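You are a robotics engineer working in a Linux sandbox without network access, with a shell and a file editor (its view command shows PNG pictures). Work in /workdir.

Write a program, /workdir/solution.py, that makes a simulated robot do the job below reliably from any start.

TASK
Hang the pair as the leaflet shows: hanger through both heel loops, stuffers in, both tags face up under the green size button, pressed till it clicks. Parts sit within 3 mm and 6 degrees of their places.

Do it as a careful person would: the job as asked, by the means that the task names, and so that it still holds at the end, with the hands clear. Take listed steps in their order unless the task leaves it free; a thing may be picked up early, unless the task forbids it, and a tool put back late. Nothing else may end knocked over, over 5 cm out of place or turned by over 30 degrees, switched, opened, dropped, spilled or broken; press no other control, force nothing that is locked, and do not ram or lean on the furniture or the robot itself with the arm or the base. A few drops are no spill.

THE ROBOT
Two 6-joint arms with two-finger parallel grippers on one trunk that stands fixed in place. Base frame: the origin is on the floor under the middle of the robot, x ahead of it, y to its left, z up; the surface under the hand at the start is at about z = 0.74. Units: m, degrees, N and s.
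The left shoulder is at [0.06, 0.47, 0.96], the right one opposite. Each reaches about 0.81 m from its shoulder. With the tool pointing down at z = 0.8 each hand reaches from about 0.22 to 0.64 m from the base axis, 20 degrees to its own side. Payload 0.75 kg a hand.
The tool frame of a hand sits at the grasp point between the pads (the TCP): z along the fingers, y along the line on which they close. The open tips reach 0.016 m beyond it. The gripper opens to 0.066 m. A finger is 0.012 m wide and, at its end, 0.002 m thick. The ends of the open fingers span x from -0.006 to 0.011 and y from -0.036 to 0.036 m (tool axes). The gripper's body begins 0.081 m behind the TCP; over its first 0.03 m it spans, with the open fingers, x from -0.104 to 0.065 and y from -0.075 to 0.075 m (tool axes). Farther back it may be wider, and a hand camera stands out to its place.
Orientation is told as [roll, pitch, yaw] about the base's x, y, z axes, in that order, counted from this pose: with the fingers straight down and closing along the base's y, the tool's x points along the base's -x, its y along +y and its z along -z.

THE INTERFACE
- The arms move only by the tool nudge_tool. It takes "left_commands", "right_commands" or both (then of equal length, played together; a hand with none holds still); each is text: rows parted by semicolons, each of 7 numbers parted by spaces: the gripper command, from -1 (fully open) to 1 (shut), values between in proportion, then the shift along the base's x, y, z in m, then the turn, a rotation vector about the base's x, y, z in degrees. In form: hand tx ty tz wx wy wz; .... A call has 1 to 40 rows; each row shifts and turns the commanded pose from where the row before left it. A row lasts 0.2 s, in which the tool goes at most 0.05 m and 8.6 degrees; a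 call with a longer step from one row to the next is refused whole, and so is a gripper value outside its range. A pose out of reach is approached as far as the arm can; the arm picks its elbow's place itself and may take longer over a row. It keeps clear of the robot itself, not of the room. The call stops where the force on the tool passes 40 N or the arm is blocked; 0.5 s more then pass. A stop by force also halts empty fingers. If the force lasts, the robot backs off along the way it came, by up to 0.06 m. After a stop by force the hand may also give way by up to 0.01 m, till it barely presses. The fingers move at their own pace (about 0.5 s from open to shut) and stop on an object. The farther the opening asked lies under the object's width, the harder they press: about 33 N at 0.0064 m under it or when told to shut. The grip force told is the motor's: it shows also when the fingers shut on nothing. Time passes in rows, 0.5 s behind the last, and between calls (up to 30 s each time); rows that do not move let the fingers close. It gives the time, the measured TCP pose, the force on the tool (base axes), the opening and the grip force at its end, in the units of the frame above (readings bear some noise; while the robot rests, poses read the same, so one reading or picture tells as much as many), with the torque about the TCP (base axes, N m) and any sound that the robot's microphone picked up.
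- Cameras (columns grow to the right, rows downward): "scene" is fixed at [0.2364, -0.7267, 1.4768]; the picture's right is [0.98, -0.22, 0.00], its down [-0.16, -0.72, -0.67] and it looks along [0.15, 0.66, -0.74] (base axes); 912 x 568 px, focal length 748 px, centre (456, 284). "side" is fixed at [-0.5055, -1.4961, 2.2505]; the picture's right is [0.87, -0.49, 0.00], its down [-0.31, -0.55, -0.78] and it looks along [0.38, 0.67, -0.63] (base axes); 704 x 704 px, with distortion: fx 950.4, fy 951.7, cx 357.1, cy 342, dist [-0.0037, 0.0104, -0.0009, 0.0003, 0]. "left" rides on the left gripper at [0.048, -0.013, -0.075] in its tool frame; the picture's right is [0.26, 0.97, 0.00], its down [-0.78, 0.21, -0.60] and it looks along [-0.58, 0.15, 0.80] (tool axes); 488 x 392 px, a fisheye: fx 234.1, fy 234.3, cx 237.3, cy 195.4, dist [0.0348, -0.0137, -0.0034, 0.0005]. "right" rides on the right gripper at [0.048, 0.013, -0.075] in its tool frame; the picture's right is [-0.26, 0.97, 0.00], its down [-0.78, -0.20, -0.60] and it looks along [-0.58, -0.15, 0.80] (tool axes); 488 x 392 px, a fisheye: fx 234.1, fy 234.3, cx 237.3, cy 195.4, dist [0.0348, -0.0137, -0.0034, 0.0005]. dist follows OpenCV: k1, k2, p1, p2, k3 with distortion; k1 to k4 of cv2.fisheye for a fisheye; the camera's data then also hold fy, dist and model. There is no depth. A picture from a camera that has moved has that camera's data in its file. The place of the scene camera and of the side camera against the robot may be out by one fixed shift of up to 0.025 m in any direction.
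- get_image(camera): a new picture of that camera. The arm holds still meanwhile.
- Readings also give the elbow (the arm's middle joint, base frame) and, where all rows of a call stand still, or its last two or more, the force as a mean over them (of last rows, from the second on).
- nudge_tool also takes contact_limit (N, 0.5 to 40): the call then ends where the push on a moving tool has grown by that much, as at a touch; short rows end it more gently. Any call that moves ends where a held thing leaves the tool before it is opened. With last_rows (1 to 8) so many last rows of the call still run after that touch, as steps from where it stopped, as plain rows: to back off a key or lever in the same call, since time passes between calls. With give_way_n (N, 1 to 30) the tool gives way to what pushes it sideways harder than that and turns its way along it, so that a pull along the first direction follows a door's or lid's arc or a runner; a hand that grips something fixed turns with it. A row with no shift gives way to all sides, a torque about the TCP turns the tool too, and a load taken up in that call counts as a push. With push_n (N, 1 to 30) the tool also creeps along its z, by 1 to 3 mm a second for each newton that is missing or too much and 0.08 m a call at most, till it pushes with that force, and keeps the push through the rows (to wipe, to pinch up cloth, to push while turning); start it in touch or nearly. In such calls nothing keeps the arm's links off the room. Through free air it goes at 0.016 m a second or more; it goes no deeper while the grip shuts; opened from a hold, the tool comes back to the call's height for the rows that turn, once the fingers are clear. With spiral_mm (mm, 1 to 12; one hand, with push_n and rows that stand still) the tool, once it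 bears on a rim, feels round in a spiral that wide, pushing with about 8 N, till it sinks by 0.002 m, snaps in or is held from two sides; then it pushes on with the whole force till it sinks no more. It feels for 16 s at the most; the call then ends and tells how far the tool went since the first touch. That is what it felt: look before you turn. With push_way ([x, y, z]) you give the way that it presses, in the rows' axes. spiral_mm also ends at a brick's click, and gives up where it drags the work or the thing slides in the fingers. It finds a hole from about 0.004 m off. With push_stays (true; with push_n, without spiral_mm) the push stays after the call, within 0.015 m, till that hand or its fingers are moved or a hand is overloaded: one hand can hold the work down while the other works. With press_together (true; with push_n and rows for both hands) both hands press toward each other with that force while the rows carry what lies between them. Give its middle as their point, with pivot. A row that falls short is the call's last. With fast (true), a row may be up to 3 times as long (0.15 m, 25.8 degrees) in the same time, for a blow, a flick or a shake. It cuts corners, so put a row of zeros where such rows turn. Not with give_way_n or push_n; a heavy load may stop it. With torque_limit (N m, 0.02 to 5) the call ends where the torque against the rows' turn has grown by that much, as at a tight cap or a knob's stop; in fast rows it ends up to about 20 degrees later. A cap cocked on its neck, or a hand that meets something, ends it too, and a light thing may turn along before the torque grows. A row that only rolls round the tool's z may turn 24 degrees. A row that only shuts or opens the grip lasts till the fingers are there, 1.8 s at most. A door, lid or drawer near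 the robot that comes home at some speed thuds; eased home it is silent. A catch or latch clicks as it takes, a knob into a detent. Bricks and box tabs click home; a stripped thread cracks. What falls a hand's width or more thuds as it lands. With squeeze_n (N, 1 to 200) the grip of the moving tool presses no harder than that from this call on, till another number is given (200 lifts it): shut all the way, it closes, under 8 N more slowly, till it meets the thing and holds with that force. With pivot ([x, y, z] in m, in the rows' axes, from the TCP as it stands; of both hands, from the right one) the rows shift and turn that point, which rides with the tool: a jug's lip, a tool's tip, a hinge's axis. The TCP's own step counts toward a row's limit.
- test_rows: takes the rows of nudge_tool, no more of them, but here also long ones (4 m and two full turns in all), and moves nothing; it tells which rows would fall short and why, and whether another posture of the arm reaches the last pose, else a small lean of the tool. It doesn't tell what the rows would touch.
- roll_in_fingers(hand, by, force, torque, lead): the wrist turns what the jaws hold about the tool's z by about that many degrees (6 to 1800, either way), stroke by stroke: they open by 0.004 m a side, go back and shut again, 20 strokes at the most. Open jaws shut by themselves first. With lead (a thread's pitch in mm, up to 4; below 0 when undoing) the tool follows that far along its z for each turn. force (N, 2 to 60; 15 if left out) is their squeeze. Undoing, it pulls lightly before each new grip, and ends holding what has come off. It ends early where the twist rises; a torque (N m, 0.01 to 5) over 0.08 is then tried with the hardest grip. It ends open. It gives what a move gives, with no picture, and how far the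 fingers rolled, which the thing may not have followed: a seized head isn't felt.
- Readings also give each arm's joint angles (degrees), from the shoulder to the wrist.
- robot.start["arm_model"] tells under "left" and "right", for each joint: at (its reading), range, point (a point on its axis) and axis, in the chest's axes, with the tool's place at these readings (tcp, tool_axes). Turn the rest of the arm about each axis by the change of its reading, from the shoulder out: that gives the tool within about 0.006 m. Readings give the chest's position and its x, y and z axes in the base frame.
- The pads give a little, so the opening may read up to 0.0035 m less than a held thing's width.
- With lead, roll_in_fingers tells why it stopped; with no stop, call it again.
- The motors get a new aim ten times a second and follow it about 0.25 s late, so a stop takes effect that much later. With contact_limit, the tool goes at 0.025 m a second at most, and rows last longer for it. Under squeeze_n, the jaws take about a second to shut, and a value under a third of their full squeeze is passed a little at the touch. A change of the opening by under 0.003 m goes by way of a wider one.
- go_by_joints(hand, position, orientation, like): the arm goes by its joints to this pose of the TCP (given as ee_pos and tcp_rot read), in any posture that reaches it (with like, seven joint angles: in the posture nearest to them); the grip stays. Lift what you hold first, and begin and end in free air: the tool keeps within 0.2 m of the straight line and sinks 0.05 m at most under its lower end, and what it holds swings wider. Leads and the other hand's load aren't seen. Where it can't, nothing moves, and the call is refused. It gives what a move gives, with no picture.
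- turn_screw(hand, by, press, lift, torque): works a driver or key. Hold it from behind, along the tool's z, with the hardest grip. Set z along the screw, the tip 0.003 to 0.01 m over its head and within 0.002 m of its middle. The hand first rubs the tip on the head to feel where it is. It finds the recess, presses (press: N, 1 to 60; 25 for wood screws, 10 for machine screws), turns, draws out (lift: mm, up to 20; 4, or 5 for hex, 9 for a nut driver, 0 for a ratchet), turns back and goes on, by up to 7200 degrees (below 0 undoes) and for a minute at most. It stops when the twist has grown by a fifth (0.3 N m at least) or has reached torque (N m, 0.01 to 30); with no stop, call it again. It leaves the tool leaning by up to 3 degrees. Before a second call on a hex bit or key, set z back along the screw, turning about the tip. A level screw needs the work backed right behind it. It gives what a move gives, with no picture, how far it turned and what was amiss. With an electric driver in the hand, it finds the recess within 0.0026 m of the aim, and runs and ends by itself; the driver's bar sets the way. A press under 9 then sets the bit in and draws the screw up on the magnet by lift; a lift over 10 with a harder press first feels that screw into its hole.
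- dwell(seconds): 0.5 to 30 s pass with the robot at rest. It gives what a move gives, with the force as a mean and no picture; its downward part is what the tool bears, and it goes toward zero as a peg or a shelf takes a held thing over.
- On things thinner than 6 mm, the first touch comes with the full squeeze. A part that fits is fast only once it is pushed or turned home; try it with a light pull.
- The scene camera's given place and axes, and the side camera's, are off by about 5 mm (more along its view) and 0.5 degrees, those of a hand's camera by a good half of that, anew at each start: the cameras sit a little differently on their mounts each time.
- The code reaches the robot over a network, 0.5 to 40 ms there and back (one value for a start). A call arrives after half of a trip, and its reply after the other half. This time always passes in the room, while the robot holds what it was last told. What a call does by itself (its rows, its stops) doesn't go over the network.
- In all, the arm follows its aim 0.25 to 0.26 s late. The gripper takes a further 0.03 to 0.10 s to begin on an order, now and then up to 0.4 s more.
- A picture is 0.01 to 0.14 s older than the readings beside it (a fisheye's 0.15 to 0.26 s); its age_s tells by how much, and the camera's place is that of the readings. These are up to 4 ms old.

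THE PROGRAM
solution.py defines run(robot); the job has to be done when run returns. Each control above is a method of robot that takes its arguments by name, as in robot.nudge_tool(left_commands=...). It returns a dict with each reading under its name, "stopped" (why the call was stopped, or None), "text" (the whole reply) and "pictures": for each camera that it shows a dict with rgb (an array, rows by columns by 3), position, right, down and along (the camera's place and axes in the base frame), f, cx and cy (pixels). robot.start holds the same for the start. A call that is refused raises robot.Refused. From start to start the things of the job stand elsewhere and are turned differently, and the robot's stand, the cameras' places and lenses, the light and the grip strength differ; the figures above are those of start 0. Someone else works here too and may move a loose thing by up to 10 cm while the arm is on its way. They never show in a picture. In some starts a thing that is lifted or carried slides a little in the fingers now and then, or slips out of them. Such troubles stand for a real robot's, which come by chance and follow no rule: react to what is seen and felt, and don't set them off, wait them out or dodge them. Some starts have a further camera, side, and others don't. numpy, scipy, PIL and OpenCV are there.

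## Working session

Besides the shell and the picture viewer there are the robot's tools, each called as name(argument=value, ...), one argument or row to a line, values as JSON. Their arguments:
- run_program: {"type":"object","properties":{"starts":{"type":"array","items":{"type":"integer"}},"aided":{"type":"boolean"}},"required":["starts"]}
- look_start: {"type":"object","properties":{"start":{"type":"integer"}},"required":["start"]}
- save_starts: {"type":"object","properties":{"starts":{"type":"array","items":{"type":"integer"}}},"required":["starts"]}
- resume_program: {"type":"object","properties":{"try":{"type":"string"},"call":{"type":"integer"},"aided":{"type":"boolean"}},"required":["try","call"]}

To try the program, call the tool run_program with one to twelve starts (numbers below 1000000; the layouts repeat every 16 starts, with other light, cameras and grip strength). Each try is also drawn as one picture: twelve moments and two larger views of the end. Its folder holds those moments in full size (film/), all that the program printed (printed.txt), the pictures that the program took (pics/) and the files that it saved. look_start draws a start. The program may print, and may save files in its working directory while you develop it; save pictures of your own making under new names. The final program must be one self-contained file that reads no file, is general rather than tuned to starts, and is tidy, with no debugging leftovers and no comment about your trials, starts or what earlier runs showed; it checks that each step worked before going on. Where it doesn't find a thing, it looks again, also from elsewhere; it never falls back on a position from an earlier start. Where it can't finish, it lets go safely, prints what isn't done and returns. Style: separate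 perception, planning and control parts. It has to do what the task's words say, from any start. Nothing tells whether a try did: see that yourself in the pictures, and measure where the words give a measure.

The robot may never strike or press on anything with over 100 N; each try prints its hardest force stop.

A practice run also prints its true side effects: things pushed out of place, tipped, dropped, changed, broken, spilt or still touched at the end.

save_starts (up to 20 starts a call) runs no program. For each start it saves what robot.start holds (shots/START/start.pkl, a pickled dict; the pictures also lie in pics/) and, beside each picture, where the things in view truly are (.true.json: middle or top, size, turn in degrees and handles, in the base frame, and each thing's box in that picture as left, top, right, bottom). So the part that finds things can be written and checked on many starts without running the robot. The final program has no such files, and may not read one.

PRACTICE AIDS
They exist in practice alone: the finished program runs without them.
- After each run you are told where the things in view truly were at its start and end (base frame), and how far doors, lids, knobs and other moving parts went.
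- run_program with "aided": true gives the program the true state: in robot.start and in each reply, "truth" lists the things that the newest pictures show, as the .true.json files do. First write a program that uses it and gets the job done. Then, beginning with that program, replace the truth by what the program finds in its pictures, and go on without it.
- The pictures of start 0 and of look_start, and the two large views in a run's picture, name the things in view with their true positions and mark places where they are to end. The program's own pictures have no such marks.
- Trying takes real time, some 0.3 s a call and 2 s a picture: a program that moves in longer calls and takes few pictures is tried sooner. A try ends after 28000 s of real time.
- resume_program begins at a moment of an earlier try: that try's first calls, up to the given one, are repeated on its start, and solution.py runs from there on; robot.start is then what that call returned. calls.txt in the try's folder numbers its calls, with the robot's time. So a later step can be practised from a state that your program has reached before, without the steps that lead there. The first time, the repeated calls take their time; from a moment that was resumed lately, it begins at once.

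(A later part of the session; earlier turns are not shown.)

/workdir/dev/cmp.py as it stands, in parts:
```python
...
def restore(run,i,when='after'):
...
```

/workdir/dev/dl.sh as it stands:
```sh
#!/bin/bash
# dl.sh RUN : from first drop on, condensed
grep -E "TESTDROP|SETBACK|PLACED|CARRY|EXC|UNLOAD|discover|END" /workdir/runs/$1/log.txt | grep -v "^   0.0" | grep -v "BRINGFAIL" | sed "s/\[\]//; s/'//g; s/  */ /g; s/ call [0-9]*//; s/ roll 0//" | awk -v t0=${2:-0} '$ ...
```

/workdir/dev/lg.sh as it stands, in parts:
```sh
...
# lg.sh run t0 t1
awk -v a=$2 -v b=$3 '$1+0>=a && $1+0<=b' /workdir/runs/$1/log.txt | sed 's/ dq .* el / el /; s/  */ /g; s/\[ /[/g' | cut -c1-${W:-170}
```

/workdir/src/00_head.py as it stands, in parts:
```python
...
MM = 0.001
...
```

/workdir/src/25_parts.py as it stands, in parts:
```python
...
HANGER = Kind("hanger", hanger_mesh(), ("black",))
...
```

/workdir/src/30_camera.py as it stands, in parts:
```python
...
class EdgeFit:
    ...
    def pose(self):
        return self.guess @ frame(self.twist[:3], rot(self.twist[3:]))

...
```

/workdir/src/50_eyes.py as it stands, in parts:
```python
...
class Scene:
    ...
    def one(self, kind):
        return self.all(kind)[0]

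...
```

```bash
cd /workdir && for s in 50 52 54 51; do echo "== $s"; N=400 W=130 dev/dl.sh 032_start$s | awk '/TESTDROP/{p=1} p' | grep -v "False" | head -42; done
```

```text
== 50
 46.0 TEXT TESTDROP row 8 of 23 at [0.5213, 0.1221, 0.8693] [heard: thud]
 47.9 SETBACK hanger : the hanger has slipped
 47.9 UNLOAD hanger
 53.0 discover hanger [left, scene, side] True [530. 201. 742.] -8 tilt 6
 112.0 discover kraft tag [right] True [482. 324. 757.] 102 tilt 36
 112.0 CARRY hanger left final tip [-28. 0. 10.] lean 40b cost 10.8 from [528. 199. 741.] -7 to [534. -99. 810.] 1
 215.8 SETBACK hanger : the hanger does not go home
 215.8 UNLOAD hanger
 239.4 discover kraft tag [side, scene] True [460. 197. 761.] -1 tilt 45
 239.4 CARRY hanger left final tip [-28. 0. 10.] lean 45c cost 10.1 from [610. 311. 740.] -23 to [533. -97. 810.] 1
 297.5 PLACED hanger 0.9 mm 1.0 0.2 deg [ 0.71 -0.82 -0.48]
 297.5 CARRY left shoe right aside tip [64. 0. 48.] lean 20c cost 17.8 from [ 739. -404. 740.] -166 to [ 560. -355. 740.] -113
 319.1 discover left shoe [scene, side, right] True [ 765. -364. 740.] -170 tilt 0
 319.1 SETBACK left shoe : the left shoe has moved
 325.3 CARRY left shoe right aside tip [56. 0. 48.] lean 35c cost 19.1 from [ 765. -363. 740.] -170 to [ 560. -355. 740.] -113
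 377.6 PLACED left shoe 3.4 mm 2.7 0.4 deg [-0.05 -7.19 -1.14]
 377.6 CARRY left shoe right final tip [42. 0. 55.] lean 30c roll 5 cost 16.4 from [ 553. -352. 739.] -110 to [550. -55. 740.] 1
 421.3 TEXT TESTDROP row 25 of 34 at [0.593, -0.0577, 0.9166] [heard: thud]
 424.8 SETBACK left shoe : the left shoe has slipped
 424.8 UNLOAD left shoe
 430.5 discover left shoe [right, scene, side] True [566. -70. 739.] -21 tilt 0
 441.9 CARRY left shoe right final tip [38. 0. 51.] lean 30b cost 21.5 from [566. -71. 740.] -21 to [550. -55. 740.] 1
 482.3 TEXT TESTDROP row 9 of 14 at [0.5803, -0.0431, 0.8828] 
 486.0 SETBACK left shoe : the left shoe has slipped
 486.0 UNLOAD left shoe
 491.9 discover left shoe [right, scene, side] True [553. -44. 740.] -7 tilt 0
 503.2 discover hanger [scene, side] True [ 566. -110. 740.] 67 tilt 0
 503.2 CARRY left shoe right aside tip [42. 0. 55.] lean 35c roll 5 cost 28.9 from [553. -44. 741.] -7 to [ 585. -355. 740.] 23
 596.6 PLACED left shoe 2.2 mm 0.6 0.8 deg [ 1.33 0.64 -0.19]
 596.6 CARRY right shoe right aside tip [64. 0. 48.] lean 5b cost 4.2 from [ 511. -314. 740.] 46 to [ 510. -320. 740.] -113
 659.5 PLACED right shoe 0.5 mm 0.4 0.4 deg [ 0.23 -0.76 -0.85]
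 659.5 CARRY hanger right final tip [-28. 0. 9.] lean 35c cost 6.6 from [ 565. -111. 740.] 68 to [532. -99. 810.] 0
 694.0 SETBACK hanger : the hanger has slipped
 694.0 UNLOAD hanger
 699.9 discover hanger [right, scene, side] True [ 594. -160. 740.] 78 tilt 0
 711.1 CARRY hanger right final tip [-28. 0. 9.] lean 25c cost 2.4 from [ 594. -160. 740.] 78 to [532. -99. 810.] 0
 757.9 PLACED hanger 0.7 mm 0.1 0.2 deg [ 0.53 -0.23 -0.42]
 757.9 CARRY left shoe right final tip [42. 0. 55.] lean 29b roll -15 cost 18.5 from [ 585. -355. 740.] 23 to [550. -56. 740.] 0
 871.6 PLACED left shoe 0.8 mm 0.4 0.0 deg [ 0.78 -0.75 -0.05]
 871.6 CARRY right shoe right final tip [64. 0. 48.] lean 30c cost 3.6 from [ 509. -321. 740.] -112 to [ 551. -142. 740.] 0
 949.9 PLACED right shoe 0.6 mm 0.2 0.2 deg [-0.06 0.4 0.01]
 949.9 CARRY stuffer right final tip [ 0. 0. 52.] lean 40c cost 7.3 from [ 426. -307. 740.] 130 to [598. -56. 763.] -179
== 52
 49.3 TEXT TESTDROP row 13 of 22 at [0.2892, 0.0113, 0.8528] 
 51.3 SETBACK hanger : the hanger has slipped
 51.3 UNLOAD hanger
 56.5 discover hanger [left, scene, side] True [323. 1. 739.] -34 tilt 0
 66.6 CARRY hanger right final tip [-28. 0. 7.] lean 5c cost 2.0 from [323. -0. 739.] -34 to [ 381. -148. 810.] 0
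 104.2 PLACED hanger 0.8 mm 0.3 0.4 deg [0.43 0.37 0. ]
 104.2 CARRY right shoe right aside tip [64. 0. 48.] lean 16b roll -5 cost 3.5 from [426. -29. 740.] -29 to [ 335. -250. 740.] -11
 141.5 TEXT TESTDROP row 12 of 33 at [0.4325, -0.1511, 0.9387] [heard: thud]
 144.4 SETBACK left shoe : the right shoe has slipped
 144.4 UNLOAD right shoe
 151.0 discover right shoe [right, scene, side] True [416. -50. 740.] -44 tilt 0
 162.0 CARRY right shoe right aside tip [64. 0. 48.] lean 7c roll -5 cost 2.5 from [416. -50. 740.] -44 to [ 335. -250. 740.] -90
 198.6 TEXT TESTDROP row 2 of 28 at [0.4584, -0.0998, 0.8836] 
 201.7 SETBACK left shoe : the right shoe has slipped
 201.7 UNLOAD right shoe
 207.7 discover right shoe [right, scene, side] True [413. -52. 740.] -44 tilt 0
 217.1 CARRY right shoe right aside tip [56. 0. 48.] lean 25c cost 4.4 from [413. -53. 740.] -44 to [ 310. -250. 740.] -67
 286.0 PLACED right shoe 0.8 mm 0.1 0.1 deg [-0.61 0.71 0.38]
 286.0 CARRY left shoe right final tip [64. 0. 48.] lean 15b cost 0.9 from [ 362. -483. 740.] -105 to [ 401. -105. 740.] 0
 342.4 PLACED left shoe 0.4 mm 0.0 0.4 deg [ 0.17 0.33 -0.6 ]
 342.4 CARRY right shoe right final tip [48. 0. 48.] lean 5c cost 1.3 from [ 311. -249. 741.] -68 to [ 401. -190. 740.] 0
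 401.2 PLACED right shoe 0.9 mm 0.2 0.2 deg [-0.46 0.28 -0.33]
 401.2 CARRY stuffer right final tip [ 0. 0. 52.] lean 10b cost 0.7 from [261. -27. 740.] -19 to [ 448. -105. 763.] 1
 415.9 discover stuffer [right, scene, side] True [249. -18. 749.] -3 tilt 21
 415.9 SETBACK stuffer : the hands camera does not make out the stuffer
 421.6 CARRY stuffer right final tip [ 0. 0. 52.] lean 15c cost 0.8 from [249. -18. 749.] -3 to [ 448. -105. 763.] 1
 435.3 discover stuffer [right, scene, side] True [263. -30. 740.] 104 tilt 0
 435.3 SETBACK stuffer : the hands camera does not make out the stuffer
 441.8 CARRY stuffer right final tip [ 0. 0. 52.] lean 15c cost 0.8 from [ 422. -299. 740.] 17 to [ 448. -105. 763.] 1
 463.3 TEXT TESTDROP row 13 of 21 at [0.4518, -0.1206, 0.9366] 
 466.4 SETBACK stuffer : the stuffer has slipped
 466.4 UNLOAD stuffer
 473.3 discover stuffer [right, scene, side] True [ 427. -129. 834.] -2 tilt 106
 492.5 discover stuffer [scene, side] True [ 403. -115. 832.] 7 tilt 90
 492.5 CARRY stuffer right final tip [ 0. 0. 52.] lean 5b cost 2.4 from [263. -30. 740.] 104 to [ 448. -105. 763.] -179
 548.1 PLACED stuffer 1.4 mm 0.6 1.8 deg [ 0.65 -0.38 0.13]
 548.1 CARRY stuffer right aside tip [ 0. 0. 52.] lean 25b cost 2.4 from [ 404. -115. 833.] 7 to [ 410. -285. 740.] -158
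 559.1 discover stuffer [scene, side, right] True [412. 43. 755.] 148 tilt 90
 559.1 SETBACK stuffer : the stuffer has moved
 575.1 CARRY stuffer left aside tip [ 0. 0. 52.] lean 45b cost 4.3 from [412. 43. 755.] 148 to [410. 135. 740.] 90
 589.4 SETBACK stuffer : the stuffer has moved
 624.7 discover stuffer [left] True [196. -6. 755.] 1 tilt 90
== 54
 42.0 TEXT TESTDROP row 6 of 25 at [0.3332, 0.2317, 0.8656] 
 44.0 SETBACK hanger : the hanger has slipped
 44.0 UNLOAD hanger
 49.1 discover hanger [left, scene, side] True [327. 263. 762.] -11 tilt 2
 63.0 CARRY hanger left final tip [-28. 0. 9.] lean 25c cost 3.1 from [326. 263. 761.] -11 to [328. -95. 810.] 0
 99.9 PLACED hanger 0.7 mm 0.3 0.5 deg [ 0.38 -0.31 -0.36]
 99.9 CARRY left shoe right final tip [64. 0. 48.] lean 15b cost 1.0 from [ 235. -400. 740.] -45 to [346. -54. 740.] 0
 131.9 TEXT TESTDROP row 10 of 33 at [0.3135, -0.3818, 0.9607] [heard: thud]
 135.2 SETBACK left shoe : the left shoe has slipped
 135.2 UNLOAD left shoe
 141.7 discover left shoe [right, scene, side] True [ 248. -385. 740.] -41 tilt 0
 150.7 CARRY left shoe right final tip [56. 0. 48.] lean 20c cost 1.6 from [ 248. -385. 740.] -41 to [347. -54. 740.] 0
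 185.4 SETBACK left shoe : the left shoe has slipped
 185.4 UNLOAD left shoe
 192.0 discover left shoe [right, scene, side] True [ 222. -374. 740.] -38 tilt 0
 202.1 CARRY left shoe right final tip [56. 0. 48.] lean 7c roll -5 cost 3.1 from [ 222. -374. 741.] -38 to [348. -54. 740.] 0
 271.3 PLACED left shoe 0.7 mm 0.6 0.2 deg [ 0.11 -0.2 0.44]
 271.3 CARRY right shoe right final tip [64. 0. 48.] lean 0b cost 0.3 from [ 266. -274. 740.] 16 to [ 348. -140. 740.] 0
 294.6 TEXT TESTDROP row 10 of 19 at [0.4021, -0.1833, 0.9294] [heard: thud]
 298.1 SETBACK right shoe : the right shoe has slipped
 298.1 UNLOAD right shoe
 304.0 discover right shoe [right, scene, side] True [ 291. -245. 740.] 12 tilt 0
 314.4 CARRY right shoe right final tip [48. 0. 48.] lean 5c cost 1.2 from [ 290. -244. 740.] 12 to [ 348. -140. 740.] 0
 360.8 PLACED right shoe 0.9 mm 0.1 0.3 deg [-0.74 -0.06 -0.41]
 360.8 CARRY stuffer right final tip [ 0. 0. 52.] lean 15b cost 1.1 from [314. 7. 740.] 13 to [394. -54. 763.] 2
 406.8 PLACED stuffer 1.0 mm 0.5 1.7 deg [-0.52 0.04 0.31]
 406.8 CARRY stuffer right final tip [ 0. 0. 52.] lean 15b cost 2.4 from [ 484. -253. 740.] 128 to [ 394. -139. 764.] -180
 448.8 PLACED stuffer 1.7 mm 0.1 1.7 deg [-0.24 -0.78 0.24]
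 448.8 CARRY kraft tag left final tip [-41. 0. -3.] lean 5b cost 5.0 from [304. 168. 762.] -11 to [302. -97. 814.] -90
 479.1 TEXT TESTDROP row 16 of 40 at [0.2792, 0.1217, 0.857] 
 483.4 SETBACK kraft tag : the kraft tag has slipped
 483.4 UNLOAD kraft tag
 488.6 discover kraft tag [left, scene, side] True [350. 144. 740.] -13 tilt 0
 510.7 SETBACK kraft tag : no hand can bring the kraft tag
 529.7 SETBACK kraft tag : no hand can bring the kraft tag
 547.9 SETBACK kraft tag : no hand can bring the kraft tag
 553.5 END cpu 113 pics 143 calls 363
== 51
 45.2 TEXT TESTDROP row 7 of 20 at [0.3237, 0.0381, 0.8664] 
 47.0 SETBACK hanger : the hanger has slipped
 47.0 UNLOAD hanger
 52.1 discover hanger [right, scene, side] True [327. 96. 749.] 10 tilt 1
 66.4 CARRY hanger right final tip [-28. 0. 8.] lean 20c cost 2.7 from [327. 96. 748.] 11 to [ 381. -147. 810.] 0
 106.3 PLACED hanger 0.3 mm 0.1 0.2 deg [-0.22 0.13 -0.25]
 106.3 CARRY right shoe right aside tip [64. 0. 48.] lean 20c cost 2.0 from [ 430. -152. 740.] -80 to [ 410. -285. 740.] -67
 143.1 TEXT TESTDROP row 9 of 23 at [0.4404, -0.3109, 0.9283] [heard: thud]
 145.1 SETBACK left shoe : the right shoe has slipped
 145.1 UNLOAD right shoe
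 150.3 discover right shoe [right, scene, side] True [ 425. -162. 740.] -78 tilt 0
 161.2 CARRY left shoe right final tip [64. 0. 48.] lean 5b cost 1.7 from [ 367. -384. 740.] -129 to [ 399. -105. 740.] 0
 197.4 TEXT TESTDROP row 31 of 37 at [0.4578, -0.0743, 0.9002] [heard: thud]
 199.4 SETBACK left shoe : the left shoe has slipped
 199.4 UNLOAD left shoe
 204.5 discover left shoe [right, scene, side] True [405. -85. 740.] -3 tilt 1
 213.6 CARRY left shoe right aside tip [56. 0. 48.] lean 20c cost 3.3 from [405. -85. 740.] -3 to [ 335. -320. 740.] -45
 288.4 PLACED left shoe 0.8 mm 0.0 0.1 deg [ 0.79 0.15 -0.39]
 288.4 CARRY hanger right final tip [-28. 0. 7.] lean 5c cost 0.5 from [ 380. -150. 812.] 3 to [ 380. -148. 810.] 0
 299.0 discover hanger [right, scene, side] True [ 380. -149. 809.] 3 tilt 0
 299.0 SETBACK hanger : the hands camera does not make out the hanger
 303.1 CARRY left shoe right final tip [64. 0. 48.] lean 10c cost 3.8 from [ 335. -320. 740.] -45 to [ 398. -106. 740.] 0
 357.6 PLACED left shoe 1.4 mm 0.4 0.1 deg [-1.03 -0.32 -0.07]
 357.6 CARRY right shoe right final tip [64. 0. 48.] lean 0b cost 2.0 from [ 425. -162. 740.] -78 to [ 399. -191. 740.] 0
 382.4 SETBACK right shoe : the right shoe has slipped
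 382.4 UNLOAD right shoe
 387.4 discover right shoe [right, scene, side] True [ 426. -150. 741.] -78 tilt 0
 396.1 CARRY right shoe right final tip [64. 0. 48.] lean 21c roll -5 cost 7.0 from [ 426. -150. 741.] -78 to [ 399. -191. 740.] 0
 446.7 PLACED right shoe 1.3 mm 0.2 0.5 deg [-0.72 1.72 0.4 ]
 446.7 CARRY stuffer right final tip [ 0. 0. 52.] lean 10b cost 0.7 from [ 256. -246. 740.] 105 to [ 444. -106. 764.] 180
 467.0 TEXT TESTDROP row 2 of 26 at [0.2567, -0.2376, 0.8918] 
 469.9 SETBACK stuffer : the stuffer has slipped
 469.9 UNLOAD stuffer
 474.7 discover stuffer [right, scene, side] True [ 258. -243. 740.] 103 tilt 1
 480.7 CARRY stuffer right final tip [ 0. 0. 52.] lean 10b cost 0.8 from [ 258. -243. 740.] 103 to [ 444. -106. 764.] -1
 530.9 PLACED stuffer 1.0 mm 0.1 1.3 deg [-0.09 0.29 0.27]
 530.9 CARRY stuffer right aside tip [ 0. 0. 52.] lean 20b cost 3.0 from [ 624. -228. 740.] 98 to [ 560. -285. 740.] 45
 564.4 PLACED stuffer 1.4 mm 0.3 1.6 deg [-0.1 -0.57 0.14]
 564.4 CARRY stuffer right final tip [ 0. 0. 52.] lean 10b cost 0.6 from [ 561. -286. 740.] 45 to [ 444. -190. 763.] 0
 616.9 PLACED stuffer 1.1 mm 0.0 1.4 deg [ 0.61 -0.02 0.22]
 616.9 CARRY kraft tag right final tip [-36. 0. -3.] lean 10c cost 3.0 from [323. 38. 762.] 14 to [ 351. -149. 813.] -90
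 640.4 TEXT TESTDROP row 14 of 23 at [0.349, -0.0947, 0.8827] [heard: thud]
```

```bash
cd /workdir && for d in runs/*; do if [ -f $d/log.txt ]; then awk -v d=$d '/TESTDROP/{t=$1} /CARRY/{c=$0; c0=$1} /SETBACK.*slipped/{ if (t=="" || $1-t>8) print d, $1, "since carry", $1-c0, substr($0,17,60) }' $d/log.txt; fi; done; ls runs | wc -l; ls runs | cut -c1-3 | uniq -c | tr '\n' ' '
```

```text
runs/017_start3 143.2 since carry 23.7 eft shoe : the left shoe has slipped
runs/017_start3 410.3 since carry 43.8 tuffer : the stuffer has slipped
runs/019_start1 452.5 since carry 19.2 reen button : the green button has slipped
runs/020_start15 710.5 since carry 24.5 anger : the hanger has slipped
runs/020_start2 314.5 since carry 37.3 tuffer : the stuffer has slipped
runs/020_start2 458.2 since carry 38 tuffer : the stuffer has slipped
runs/020_start2 718.2 since carry 18.9 reen button : the green button has slipped
runs/020_start5 300.0 since carry 36.1 ight shoe : the right shoe has slipped
runs/020_start5 444.3 since carry 45.6 tuffer : the stuffer has slipped
runs/028_start23 177.2 since carry 41.3 eft shoe : the left shoe has slipped
runs/028_start25 210.6 since carry 24.7 ight shoe : the right shoe has slipped
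runs/028_start27 218.0 since carry 21.3 eft shoe : the left shoe has slipped
runs/031_start40 583.5 since carry 21 tuffer : the stuffer has slipped
runs/032_start50 694.0 since carry 34.5 anger : the hanger has slipped
runs/032_start51 382.4 since carry 24.8 ight shoe : the right shoe has slipped
runs/032_start54 185.4 since carry 34.7 eft shoe : the left shoe has slipped
85
      1 002       1 003       1 004       1 005       3 006       1 007       2 008       1 009       2 010       2 011       1 012       1 013       2 014       2 015       3 016       3 017       3 018       3 019       4 020       4 021       4 022       3 023       8 024       8 028       4 029       1 030       8 031       8 032 
```

```bash
cd /workdir && f(){ echo "== $1"; awk -v a=$2 -v b=$3 '$1>=a && $1<=b' runs/$1/log.txt | grep -vE "steered" | sed 's/ dq .* el / el /; s/  */ /g' | cut -c1-150; }; f 032_start50 678 700; f 032_start51 372 388;  f 032_start54 168 192; f 031_start40 575 590
```

```text
== 032_start50
 679.2 mv r n1 1.7mm err [-0.5 1. 0. ] [-0. 0. -0.1] el 58 F [-9.0, -4.2, -0.3]
 680.7 mv r n1 1.0mm err [-0.5 0.5 -0. ] [-0. 0. 0.1] el 58 F [1.5, 0.3, -1.3]
 680.7 pic 139 call 383 right 0.4s jig:0.49/117/3 res:0.03/20/3! *han:0.38/260/2
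 682.4 mv r n1 1.5mm err [-0.8 1.5 -0.2] [-0. -0.1 0.3] el 57 F [-4.7, -1.5, -0.5]
 684.0 mv r n1 1.7mm err [ 0.2 0.5 -0. ] [ 0.1 -0.2 0.1] el 57 F [7.8, 3.3, -3.6]
 684.0 pic 140 call 386 right 0.7s jig:0.49/120/2 res:-0.12/18/0!! *han:0.36/260/1
 684.0 pic 141 call 387 scene 0.3s rig:0.58/260/0 res:0.55/138/0 lef:0.55/260/1 jig:0.63/27/0 han:0.26/53/0! stu:0.69/80/0 stu:-0.12/25/0!! bar:0.44/1
 686.3 shut 25 gap 5.7 27.2
 686.3 pic 142 call 389 right 0.4s *han:0.37/260/2 jig:0.53/132/1
 686.3 in hand [-0.52 -0.06 -0.41] [-0.17 -0.04 0.57] gap 5.7
 688.4 mv r n3 25.0mm err [ 0.1 -0.6 0.3] [-0.1 -0.1 -0.3] el 58 F [-4.3, -0.8, -1.8]
 688.4 pic 143 call 391 right 0.6s *han:0.39/260/1 jig:0.53/172/1
 688.4 in hand [-0.62 -0.06 -0.28] [-0.16 -0.16 0.66] gap 5.7
 692.3 TEXT stopped in row 10 (right hand): the held thing left the tool; the commanded pose is now the measured one []
 693.1 mv r n25 106.4mm err [ 56.6 -40.3 42.5] [ 3.5 1.3 67.4] el 53 F [-15.4, -5.4, -3.9]
 693.1 BRINGFAIL the right arm was stopped: stopped in row 10 (right hand): the held thing left the tool; the commanded pose is now the measured one
 694.0 shut 25 gap 0.2 1.7
 694.0 SETBACK hanger : the hanger has slipped
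 694.0 UNLOAD hanger
 694.9 shut 25 gap 0.2 2.6
 699.0 mv r n6 50.0mm err [ 0. -0.3 0.7] [ 0.2 -0.2 -0.1] el 46 F [-15.1, -4.9, -4.9]
 699.9 pic 144 call 400 right 0.1s jig:0.68/151/2 res:0.48/81/1 stu:0.39/57/0 bar:0.59/75/1 kra:0.21/32/0!
 699.9 pic 145 call 401 scene 0.2s rig:0.59/260/0 res:0.26/61/0! lef:0.54/260/0 jig:0.72/216/0 stu:0.66/80/0
 699.9 pic 146 call 402 side 0.3s res:0.40/260/1 jig:0.71/260/0 lef:0.61/254/1 rig:0.59/260/1 stu:0.60/58/0 kra:0.67/116/0 bar:0.65/156/0 stu:0.48/52/
 699.9 discover hanger ['right', 'scene', 'side'] True [ 594. -160. 740.] 78 tilt 0
== 032_start51
 372.2 mv r n8 46.9mm err [-0.5 0.1 -0.7] [-0. 0.2 -0.1] el 94 F [2.2, 2.3, -1.3]
 372.2 pic 90 call 210 right 0.3s lef:0.42/260/2 han:0.34/183/1 jig:0.35/174/2 res:0.23/101/0! stu:0.43/33/1 stu:0.61/51/1 bar:0.37/44/0 kra:0.46/112/
 374.6 mv r n5 29.4mm err [-0.6 -1.1 -0.7] [-0.1 0.2 -0.2] el 95 F [-2.6, -1.2, -3.3]
 375.9 mv r n1 1.2mm err [-0. -0.2 0.1] [ 0.1 0.1 -0.1] el 95 F [1.6, 1.6, -1.1]
 375.9 pic 91 call 213 right 0.5s lef:0.34/238/0 han:0.27/186/1 jig:0.33/166/0 res:0.14/87/1! stu:-0.19/9/0! stu:0.64/40/1 bar:-0.23/6/0! kra:0.23/52/
 377.5 shut 25 gap 55.2 21.2
 377.5 pic 92 call 215 right 0.7s *rig:0.37/206/0 lef:0.33/226/1 han:0.28/148/0 jig:0.31/129/1 res:0.13/85/1!! stu:-0.19/9/0! stu:0.64/40/1 bar:-0.23/
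 377.5 in hand [ 0.07 -0.02 -0.62] [-0.32 -0.25 -0.22] gap 55.2
 380.7 TEXT stopped in row 6 (right hand): the held thing left the tool; the commanded pose is now the measured one []
 381.5 mv r n3 25.0mm err [ 1.9 1.5 10.5] [ 0.4 -0.8 0. ] el 94 F [-4.9, -2.9, -3.1]
 381.5 BRINGFAIL the right arm was stopped: stopped in row 6 (right hand): the held thing left the tool; the commanded pose is now the measured one
 382.4 shut 25 gap 0.0 15.2
 382.4 SETBACK right shoe : the right shoe has slipped
 382.4 UNLOAD right shoe
 383.3 shut 25 gap 0.0 14.6
 386.5 mv r n6 50.0mm err [ 0.1 -0.6 0. ] [-0.2 -0. -0.1] el 91 F [-4.5, -4.6, -4.7]
 387.4 pic 93 call 223 right 0.3s lef:0.45/260/1 han:0.34/100/3 jig:0.48/101/1 res:0.29/103/0 stu:0.38/47/1 stu:0.56/54/0 bar:0.49/64/0 kra:0.49/97/0
 387.4 pic 94 call 224 scene 0.2s res:0.24/72/0! lef:0.34/209/0 jig:0.69/260/0 han:0.62/166/1 stu:0.52/61/0 stu:0.64/58/0 bar:0.60/114/0 kra:0.63/118/
 387.4 pic 95 call 225 side 0.2s res:0.39/181/1 lef:0.53/260/1 jig:0.67/230/0 han:0.56/163/1 kra:0.60/138/0 bar:0.63/122/0 stu:0.69/50/0 stu:0.45/49/0
 387.4 discover right shoe ['right', 'scene', 'side'] True [ 426. -150. 741.] -78 tilt 0
== 032_start54
 169.6 mv r n8 45.8mm err [0.1 0.6 0.6] [-0.1 0.1 0. ] el 150 F [1.5, -1.0, -1.9]
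 169.6 pic 41 call 106 right 0.1s *lef:0.46/260/1
 171.9 mv r n5 29.6mm err [1.1 0.4 0.5] [ 0. -0.1 0.1] el 152 F [-0.4, -0.4, 1.8]
 173.2 mv r n1 1.1mm err [ 0.9 0.2 -0. ] [ 0.2 -0.2 0.2] el 152 F [4.2, 3.3, -2.7]
 174.5 mv r n1 0.9mm err [-0.1 0.4 -0. ] [ 0. -0. -0.1] el 152 F [-0.7, 1.4, -0.2]
 174.5 pic 42 call 110 right 0.4s *lef:0.42/260/2
 176.3 mv r n1 1.1mm err [0.4 0.4 0.1] [ 0.1 -0.2 0. ] el 152 F [1.2, 1.6, -1.5]
 176.3 pic 43 call 112 right 0.4s *lef:0.41/260/3
 178.1 shut 25 gap 53.6 22.7
 178.1 pic 44 call 114 right 0.6s *lef:0.43/258/2
 178.1 in hand [-0.82 -0.54 -0.4 ] [-0.2 -0.02 -0.19] gap 53.6
 180.4 mv r n3 25.0mm err [-0.7 -0.5 -0.9] [-0.1 0.1 0.2] el 151 F [3.1, 3.0, -1.8]
 180.4 pic 45 call 116 right 0.1s *lef:0.46/253/1
 180.4 in hand [-0.91 -0.43 -0.43] [-0.26 -0.05 -0.2 ] gap 53.6
 183.8 TEXT stopped in row 10 (right hand): the held thing left the tool; the commanded pose is now the measured one []
 184.5 mv r n29 417.2mm err [-110.8 -395.9 36.7] [ 1. 3.1 -41.4] el 142 F [-4.5, -2.2, -5.7]
 184.5 BRINGFAIL the right arm was stopped: stopped in row 10 (right hand): the held thing left the tool; the commanded pose is now the measured one
 185.4 shut 25 gap 0.0 8.8
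 185.4 SETBACK left shoe : the left shoe has slipped
 185.4 UNLOAD left shoe
 186.3 shut 25 gap 0.0 8.3
 190.6 mv r n6 50.0mm err [ 0. 0.5 -0.6] [ 0. 0.1 -0.2] el 135 F [-0.4, -1.5, -3.6]
 192.0 pic 46 call 124 right 0.0s stu:0.49/16/1
 192.0 pic 47 call 125 scene 0.2s res:0.50/204/1 rig:0.58/118/0 jig:0.69/260/1 han:0.69/189/0 stu:0.50/45/0 bar:0.67/106/0 kra:0.54/107/0 yel:0.51/18/
 192.0 pic 48 call 126 side 0.2s res:0.40/260/0 rig:0.57/260/0 jig:0.65/231/1 han:0.65/163/0 stu:0.36/45/0 kra:0.58/124/0 bar:0.67/118/0 stu:0.47/42/0
 192.0 discover left shoe ['right', 'scene', 'side'] True [ 222. -374. 740.] -38 tilt 0
== 031_start40
 576.0 mv r n1 1.0mm err [-0.1 -0.1 0.1] [0.1 0. 0.1] el 131 F [0.2, 0.9, -3.2]
 576.0 pic 124 call 322 right 0.2s rig:0.16/36/0! jig:-0.23/6/0! *stu:0.16/120/3!!
 576.0 pic 125 call 323 scene 0.3s res:0.41/235/0 rig:0.50/260/0 lef:0.43/248/0 jig:0.64/260/0 han:0.68/176/1 stu:0.42/32/0 stu:0.44/22/0 bar:0.66/113
 578.1 shut 12 gap 38.5 10.1
 578.1 pic 126 call 325 right 0.2s *stu:0.18/91/2! rig:0.14/23/0! jig:0.40/26/0
 578.1 in hand [ 0.12 -0.22 0.24] [-0.26 -0.03 0.03] gap 38.5
 579.3 shut 12 gap 38.5 9.9
 579.3 REFIND False
 582.3 mv r n3 25.0mm err [-0.1 1.6 -1.1] [ 0.2 0.2 -0.1] el 132 F [2.1, -2.7, -4.2]
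 582.3 pic 127 call 328 right 0.2s *stu:0.09/81/1!! rig:-0.19/9/0! jig:0.54/58/1
 582.3 in hand [ 0.2 -0.21 0.26] [-0.25 -0.03 0.01] gap 38.5
 583.5 shut 12 gap 38.5 10.3
 583.5 REFIND False
 583.5 BRINGFAIL the stuffer has slipped
 583.5 SETBACK stuffer : the stuffer has slipped
 583.5 UNLOAD stuffer
 586.3 shut 12 gap 38.5 9.7
 588.2 mv r n3 25.0mm err [-0.9 -0.5 -0.9] [0. 0.1 0.1] el 133 F [3.8, -3.3, -5.3]
 588.2 pic 128 call 332 right 0.2s *stu:0.04/70/2!! rig:0.44/26/1 jig:0.56/81/1
 588.2 in hand [ 0.21 -0.25 0.25] [-0.24 -0.05 0.01] gap 38.5
```

```bash
cd /workdir && f(){ echo "== $1"; awk -v a=$2 -v b=$3 '$1>=a && $1<=b' runs/$1/log.txt | grep -vE "steered|  mv " | sed 's/ dq .* el / el /; s/  */ /g' | cut -c1-170; }; f 032_start45 49 135; cat dev/mv.py; sed -n 1,60p dev/cmp.py
```

```text
== 032_start45
 49.0 shut 25 gap 0.1 1.7
 49.0 SETBACK hanger : the hanger has slipped
 49.0 UNLOAD hanger
 49.9 shut 25 gap 0.1 1.1
 53.8 pic 9 call 33 left 0.1s jig:0.75/178/3 lef:0.50/260/1 rig:0.58/260/1 stu:0.63/51/0 stu:-0.23/6/0!
 53.8 pic 10 call 34 scene 0.3s res:0.32/192/0 lef:0.58/235/0 jig:0.71/249/1 rig:0.57/191/0 kra:0.56/134/0 bar:0.61/121/0 stu:0.62/46/0 stu:-0.35/2/0! gre:0.46/34/0 red:0
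 53.8 pic 11 call 35 side 0.2s res:0.43/207/3 lef:0.53/260/1 jig:0.67/249/0 rig:0.52/260/1 kra:0.65/149/0 bar:0.66/132/0 stu:0.59/54/0 stu:0.44/47/0 gre:0.53/45/1 red:0.4
 53.8 discover hanger ['left', 'scene', 'side'] True [460. -38. 752.] -122 tilt 26
 67.8 pic 12 call 39 scene 0.3s res:0.32/192/0 lef:0.59/224/0 jig:0.70/250/1 rig:0.60/260/0 han:0.34/118/1 kra:0.55/134/0 bar:0.61/122/0 stu:0.60/46/0 stu:0.52/44/0 gre:0
 67.8 pic 13 call 40 side 0.3s res:0.40/205/2 lef:0.52/260/1 jig:0.66/252/0 rig:0.54/260/1 han:0.17/120/1! kra:0.65/149/0 bar:0.65/132/0 stu:0.60/54/0 stu:0.47/47/0 gre:0
 67.8 pic 14 call 41 scene 0.4s res:0.33/192/0 jig:0.70/251/1 red:0.43/25/0 yel:0.57/25/0 *lef:0.59/221/0 *rig:0.60/260/0 *han:0.36/122/0 *kra:0.55/134/0 *bar:0.61/122/0 
 67.8 pic 15 call 42 side 0.3s res:0.39/207/1 jig:0.66/252/0 red:0.50/31/0 yel:0.58/30/0 *lef:0.52/260/1 *rig:0.54/260/0 *han:0.16/117/0!! *kra:0.65/149/0 *bar:0.65/133/0
 67.8 pic 16 call 43 scene 0.2s res:0.33/192/0 lef:0.58/219/0 jig:0.70/253/1 rig:0.60/260/0 han:0.36/123/0 kra:0.55/135/0 bar:0.61/121/0 stu:0.62/46/0 stu:0.54/44/0 gre:0
 67.8 CARRY hanger right final tip [-28. 0. 8.] lean 10b roll 0 cost 2.7 from [459. -38. 753.] -122 to [429. -98. 810.] 0 call 43
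 77.6 pic 17 call 46 right 0.5s jig:-0.35/2/0! lef:0.44/174/2 res:0.35/88/0 bar:0.59/157/0 kra:0.70/127/1 *han:0.32/260/1
 81.7 pic 18 call 49 right 0.4s jig:-0.20/8/0! lef:0.35/105/7 res:-0.17/11/0! bar:0.53/124/3 kra:0.61/36/0 *han:0.34/260/2
 84.7 pic 19 call 52 right 0.4s jig:-0.19/9/0! lef:0.35/111/5 res:0.31/51/3 bar:0.53/124/6 kra:0.53/26/1 *han:0.35/260/6
 87.0 pic 20 call 54 right 0.3s lef:0.34/100/3 res:0.34/37/1 bar:0.41/61/2 kra:0.39/14/0 *han:0.38/260/3
 88.6 shut 25 gap 0.0 0.1
 89.5 SETBACK hanger : the grip on the hanger is amiss
 91.6 pic 21 call 58 scene 0.4s res:0.33/192/0 lef:0.55/144/0 jig:0.70/248/1 rig:0.61/253/0 han:0.34/122/1 kra:0.56/134/0 bar:0.62/122/0 stu:0.54/44/0 gre:0.43/34/0 red:0
 91.6 CARRY hanger right final tip [-28. 0. 8.] lean 10c roll 0 cost 2.8 from [458. -39. 753.] -122 to [428. -99. 810.] 0 call 58
 102.1 pic 22 call 61 right 0.4s lef:0.52/108/1 jig:0.65/40/2 res:0.41/129/0 kra:0.62/106/1 *han:0.36/255/24
 102.1 SETBACK hanger : the hanger has moved
 105.4 pic 23 call 64 scene 0.3s res:0.32/191/0 lef:0.59/224/0 jig:0.70/250/0 rig:0.59/260/0 han:0.31/104/1 kra:0.56/135/0 bar:0.62/121/0 stu:0.33/17/0 stu:0.55/44/0 gre:
 105.4 CARRY left shoe right aside tip [64. 0. 48.] lean 16b roll 5 cost 9.5 from [ 567. -159. 740.] 110 to [ 510. -355. 740.] -67 call 64
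 131.8 pic 24 call 68 right 0.4s han:0.37/195/24 jig:0.53/260/4 rig:0.43/60/1 stu:0.65/68/0 *lef:0.57/260/4
 131.8 SETBACK hanger : the hanger has moved
 135.0 pic 25 call 71 scene 0.3s res:0.33/191/0 lef:0.61/221/1 jig:0.70/249/1 rig:0.60/260/0 han:0.36/120/0 kra:0.55/135/0 bar:0.62/121/0 stu:0.59/40/0 stu:0.57/44/0 gre:
 135.0 CARRY hanger right final tip [-28. 0. 8.] lean 10c roll 0 cost 2.7 from [457. -40. 753.] -122 to [427. -99. 810.] 0 call 71
# mv.py RUN:PIC[o] ... raw (or overlay) pictures in a sheet
from cmp import *
ims=[]; W,H=610,490
for a in sys.argv[1:]:
    run,i=a.split(':'); sc,d,pic=restore(run,int(i.rstrip('o'))); s=min(W/pic.width,H/pic.height)
    im=overlay(sc,d['camera'],s) if i.endswith('o') else cv2.resize(pic.rgb,None,fx=s,fy=s,interpolation=cv2.INTER_CUBIC)
    c=np.zeros((H,W,3),np.uint8); c[:im.shape[0],:im.shape[1]]=im[:H,:W]; cv2.putText(c,a[-12:],(5,20),0,.6,(255,255,255),2); ims.append(c)
n=min(3,len(ims)) if len(ims)!=4 else 2
while len(ims)%n: ims.append(0*ims[0])
cv2.imwrite('/workdir/v/o.png',np.vstack([np.hstack(ims[k:k+n]) for k in range(0,len(ims),n)])[...,::-1])
from tl import *
def restore(run,i,when='after'):
    d=pickle.load(open(f'/workdir/runs/{run}/st/{i:03d}.pkl','rb')); st=d[when]
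    n=int(run.split('start')[1].split('_')[0])
    base=shot(n%16); base=dict(base); P=dict(base['pictures'])
    if 'side' in st['cams'] and 'side' not in P: P['side']=P['scene']
    base['pictures']={c:P[c] for c in ['left','right']+[c for c in st['cams'] if c not in HANDS]}
    sc=Scene(base); K={k.name:k for k in [v for v in S.__dict__.values() if isinstance(v,Kind)]+OTHER_BUTTONS}
    fr=sc.belief.frames
    for f,x in zip(fr,st['frames']):
        for k,v in x.items():
            if k=='parent': f.parent=None if v is None else fr[v]
            elif k=='kind':
                if v: f.kind=K[v]
            else: setattr(f,k,v)
    sc.belief.covariance=st['cov'].copy()
    a=sc.table.bare; un=lambda b: np.unpackbits(b)[:a.size].reshape(a.shape)
    sc.table.bare=un(st['bare']).astype(bool)
    sc.table.strange=[(e,un(c)) for e,c in st['strange']] if isinstance(st['strange'],list) else [(np.array([0,0,2.]),un(st['strange']))]
    sc.table.plain=(cv2.dilate(np.uint8(sc.table.support()), np.ones((11, 11))) > 0) & (sc.table.heights() == TABLE_Z)
    data=dict(d['data']); data['rgb']=cv2.imdecode(data['rgb'],1); pic=Picture(data); sc.pictures[d['camera']]=pic
    return sc,d,pic
def overlay(sc,cam,scale=2,things=None):
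    pic=sc.pictures[cam]; im=cv2.resize(pic.rgb,None,fx=scale,fy=scale,interpolation=cv2.INTER_CUBIC)
    for t in things or sc.things:
        if not t.found: continue
        v=sc.view(cam,[t]); P=inverse(sc.cameras[cam].pose)@t.pose
        try: o=v.outline(t.kind.mesh,P)
        except Exception as e: continue
        if not len(o): continue
        o.scan(4); r,wt=o.matches(P,1.3)
        for p,w in zip((o.pixels+.5)*scale-.5,wt): cv2.circle(im,(int(p[0]*16),int(p[1]*16)),16,(255,255,0) if w>0.3 else (255,0,0),-1,cv2.LINE_AA,4)
    return im
if __name__=='__main__':
    run=sys.argv[1]
    if sys.argv[2]=='v':
        ims=[]
        for i in sys.argv[3:]:
            raw=i.endswith('r'); sc,d,pic=restore(run,int(i.rstrip('r')))
            s=2 if d['camera'] in HANDS else 1.07 if d['camera']=='scene' else 1.1
            im=cv2.resize(pic.rgb,None,fx=s,fy=s,interpolation=cv2.INTER_CUBIC) if raw else overlay(sc,d['camera'],s)
            c=np.zeros((784,976,3),np.uint8); c[:im.shape[0],:im.shape[1]]=im[:784,:976]; cv2.putText(c,i,(5,25),0,.9,(255,255,255),2); ims.append(c)
        if len(ims)>1 and len(ims)%2: ims.append(0*ims[0])
        im=ims[0] if len(ims)==1 else np.vstack([np.hstack(ims[k:k+2]) for k in range(0,len(ims),2)])
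        cv2.imwrite('/workdir/v/o.png',im[...,::-1]); sys.exit()
    for i in sys.argv[2:]:
        sc,d,pic=restore(run,int(i)); T=d['truth']
        if isinstance(T,dict): T=T['things']
        print('pic',i,d['camera'],'jig',np.round(sc.one(JIG).pose[:3,3]/MM,1),'%.1f'%(yaw_of(sc.one(JIG).pose)/DEG))
        for t in sc.things:
            c=[x for x in T or [] if x['name']==NAME.get(t.name)]
            if not c: continue
            m=apply(t.pose,[CEN.get(NAME[t.name],0)*MM,0,0]); x=min(c,key=lambda x:np.linalg.norm(np.array(x['centre'][:2])-m[:2]))
            if np.linalg.norm(np.array(x['centre'][:2])-m[:2])<.12: print('  %-12s est'%t.name,np.round(m/MM,1),'%.1f'%(yaw_of(t.pose)/DEG),'true',np.round(np.array(x['centre'][:2])/MM),x['foot_top_z'][0],x['yaw']+90)
```

```bash
cd /workdir/dev && python mv.py 032_start45:17 032_start45:17o 032_start45:20o 032_start45:22o 032_start45:14o 032_start45:15o; python - <<'EOF'
from cmp import *
sc,d,pic=restore('032_start45',17)
T=d['truth']; T=T['things'] if isinstance(T,dict) else T
print([x for x in T if 'hanger' in x['name']])
for i in (17,20,22,23,24):
    sc,d,pic=restore('032_start45',i); h=sc.one(HANGER); print(i,np.round(h.pose[:3,3]/MM),Rotation.from_matrix(h.pose[:3,:3]).as_euler('xyz',degrees=True).round())
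EOF
```

```text
[{'name': 'studded hanger', 'centre': [0.475, -0.019, 0.761], 'size': [0.124, 0.092, 0.019], 'yaw': -31.0, 'tilt': 154, 'foot_top_z': [0.731, 0.791]}]
17 [457. -40. 753.] [  -1.   26. -122.]
20 [458. -39. 753.] [  -2.   26. -122.]
22 [479. -53. 753.] [  -1.   26. -122.]
23 [479. -53. 753.] [  -1.   27. -122.]
24 [457. -40. 752.] [  -2.   27. -122.]
```

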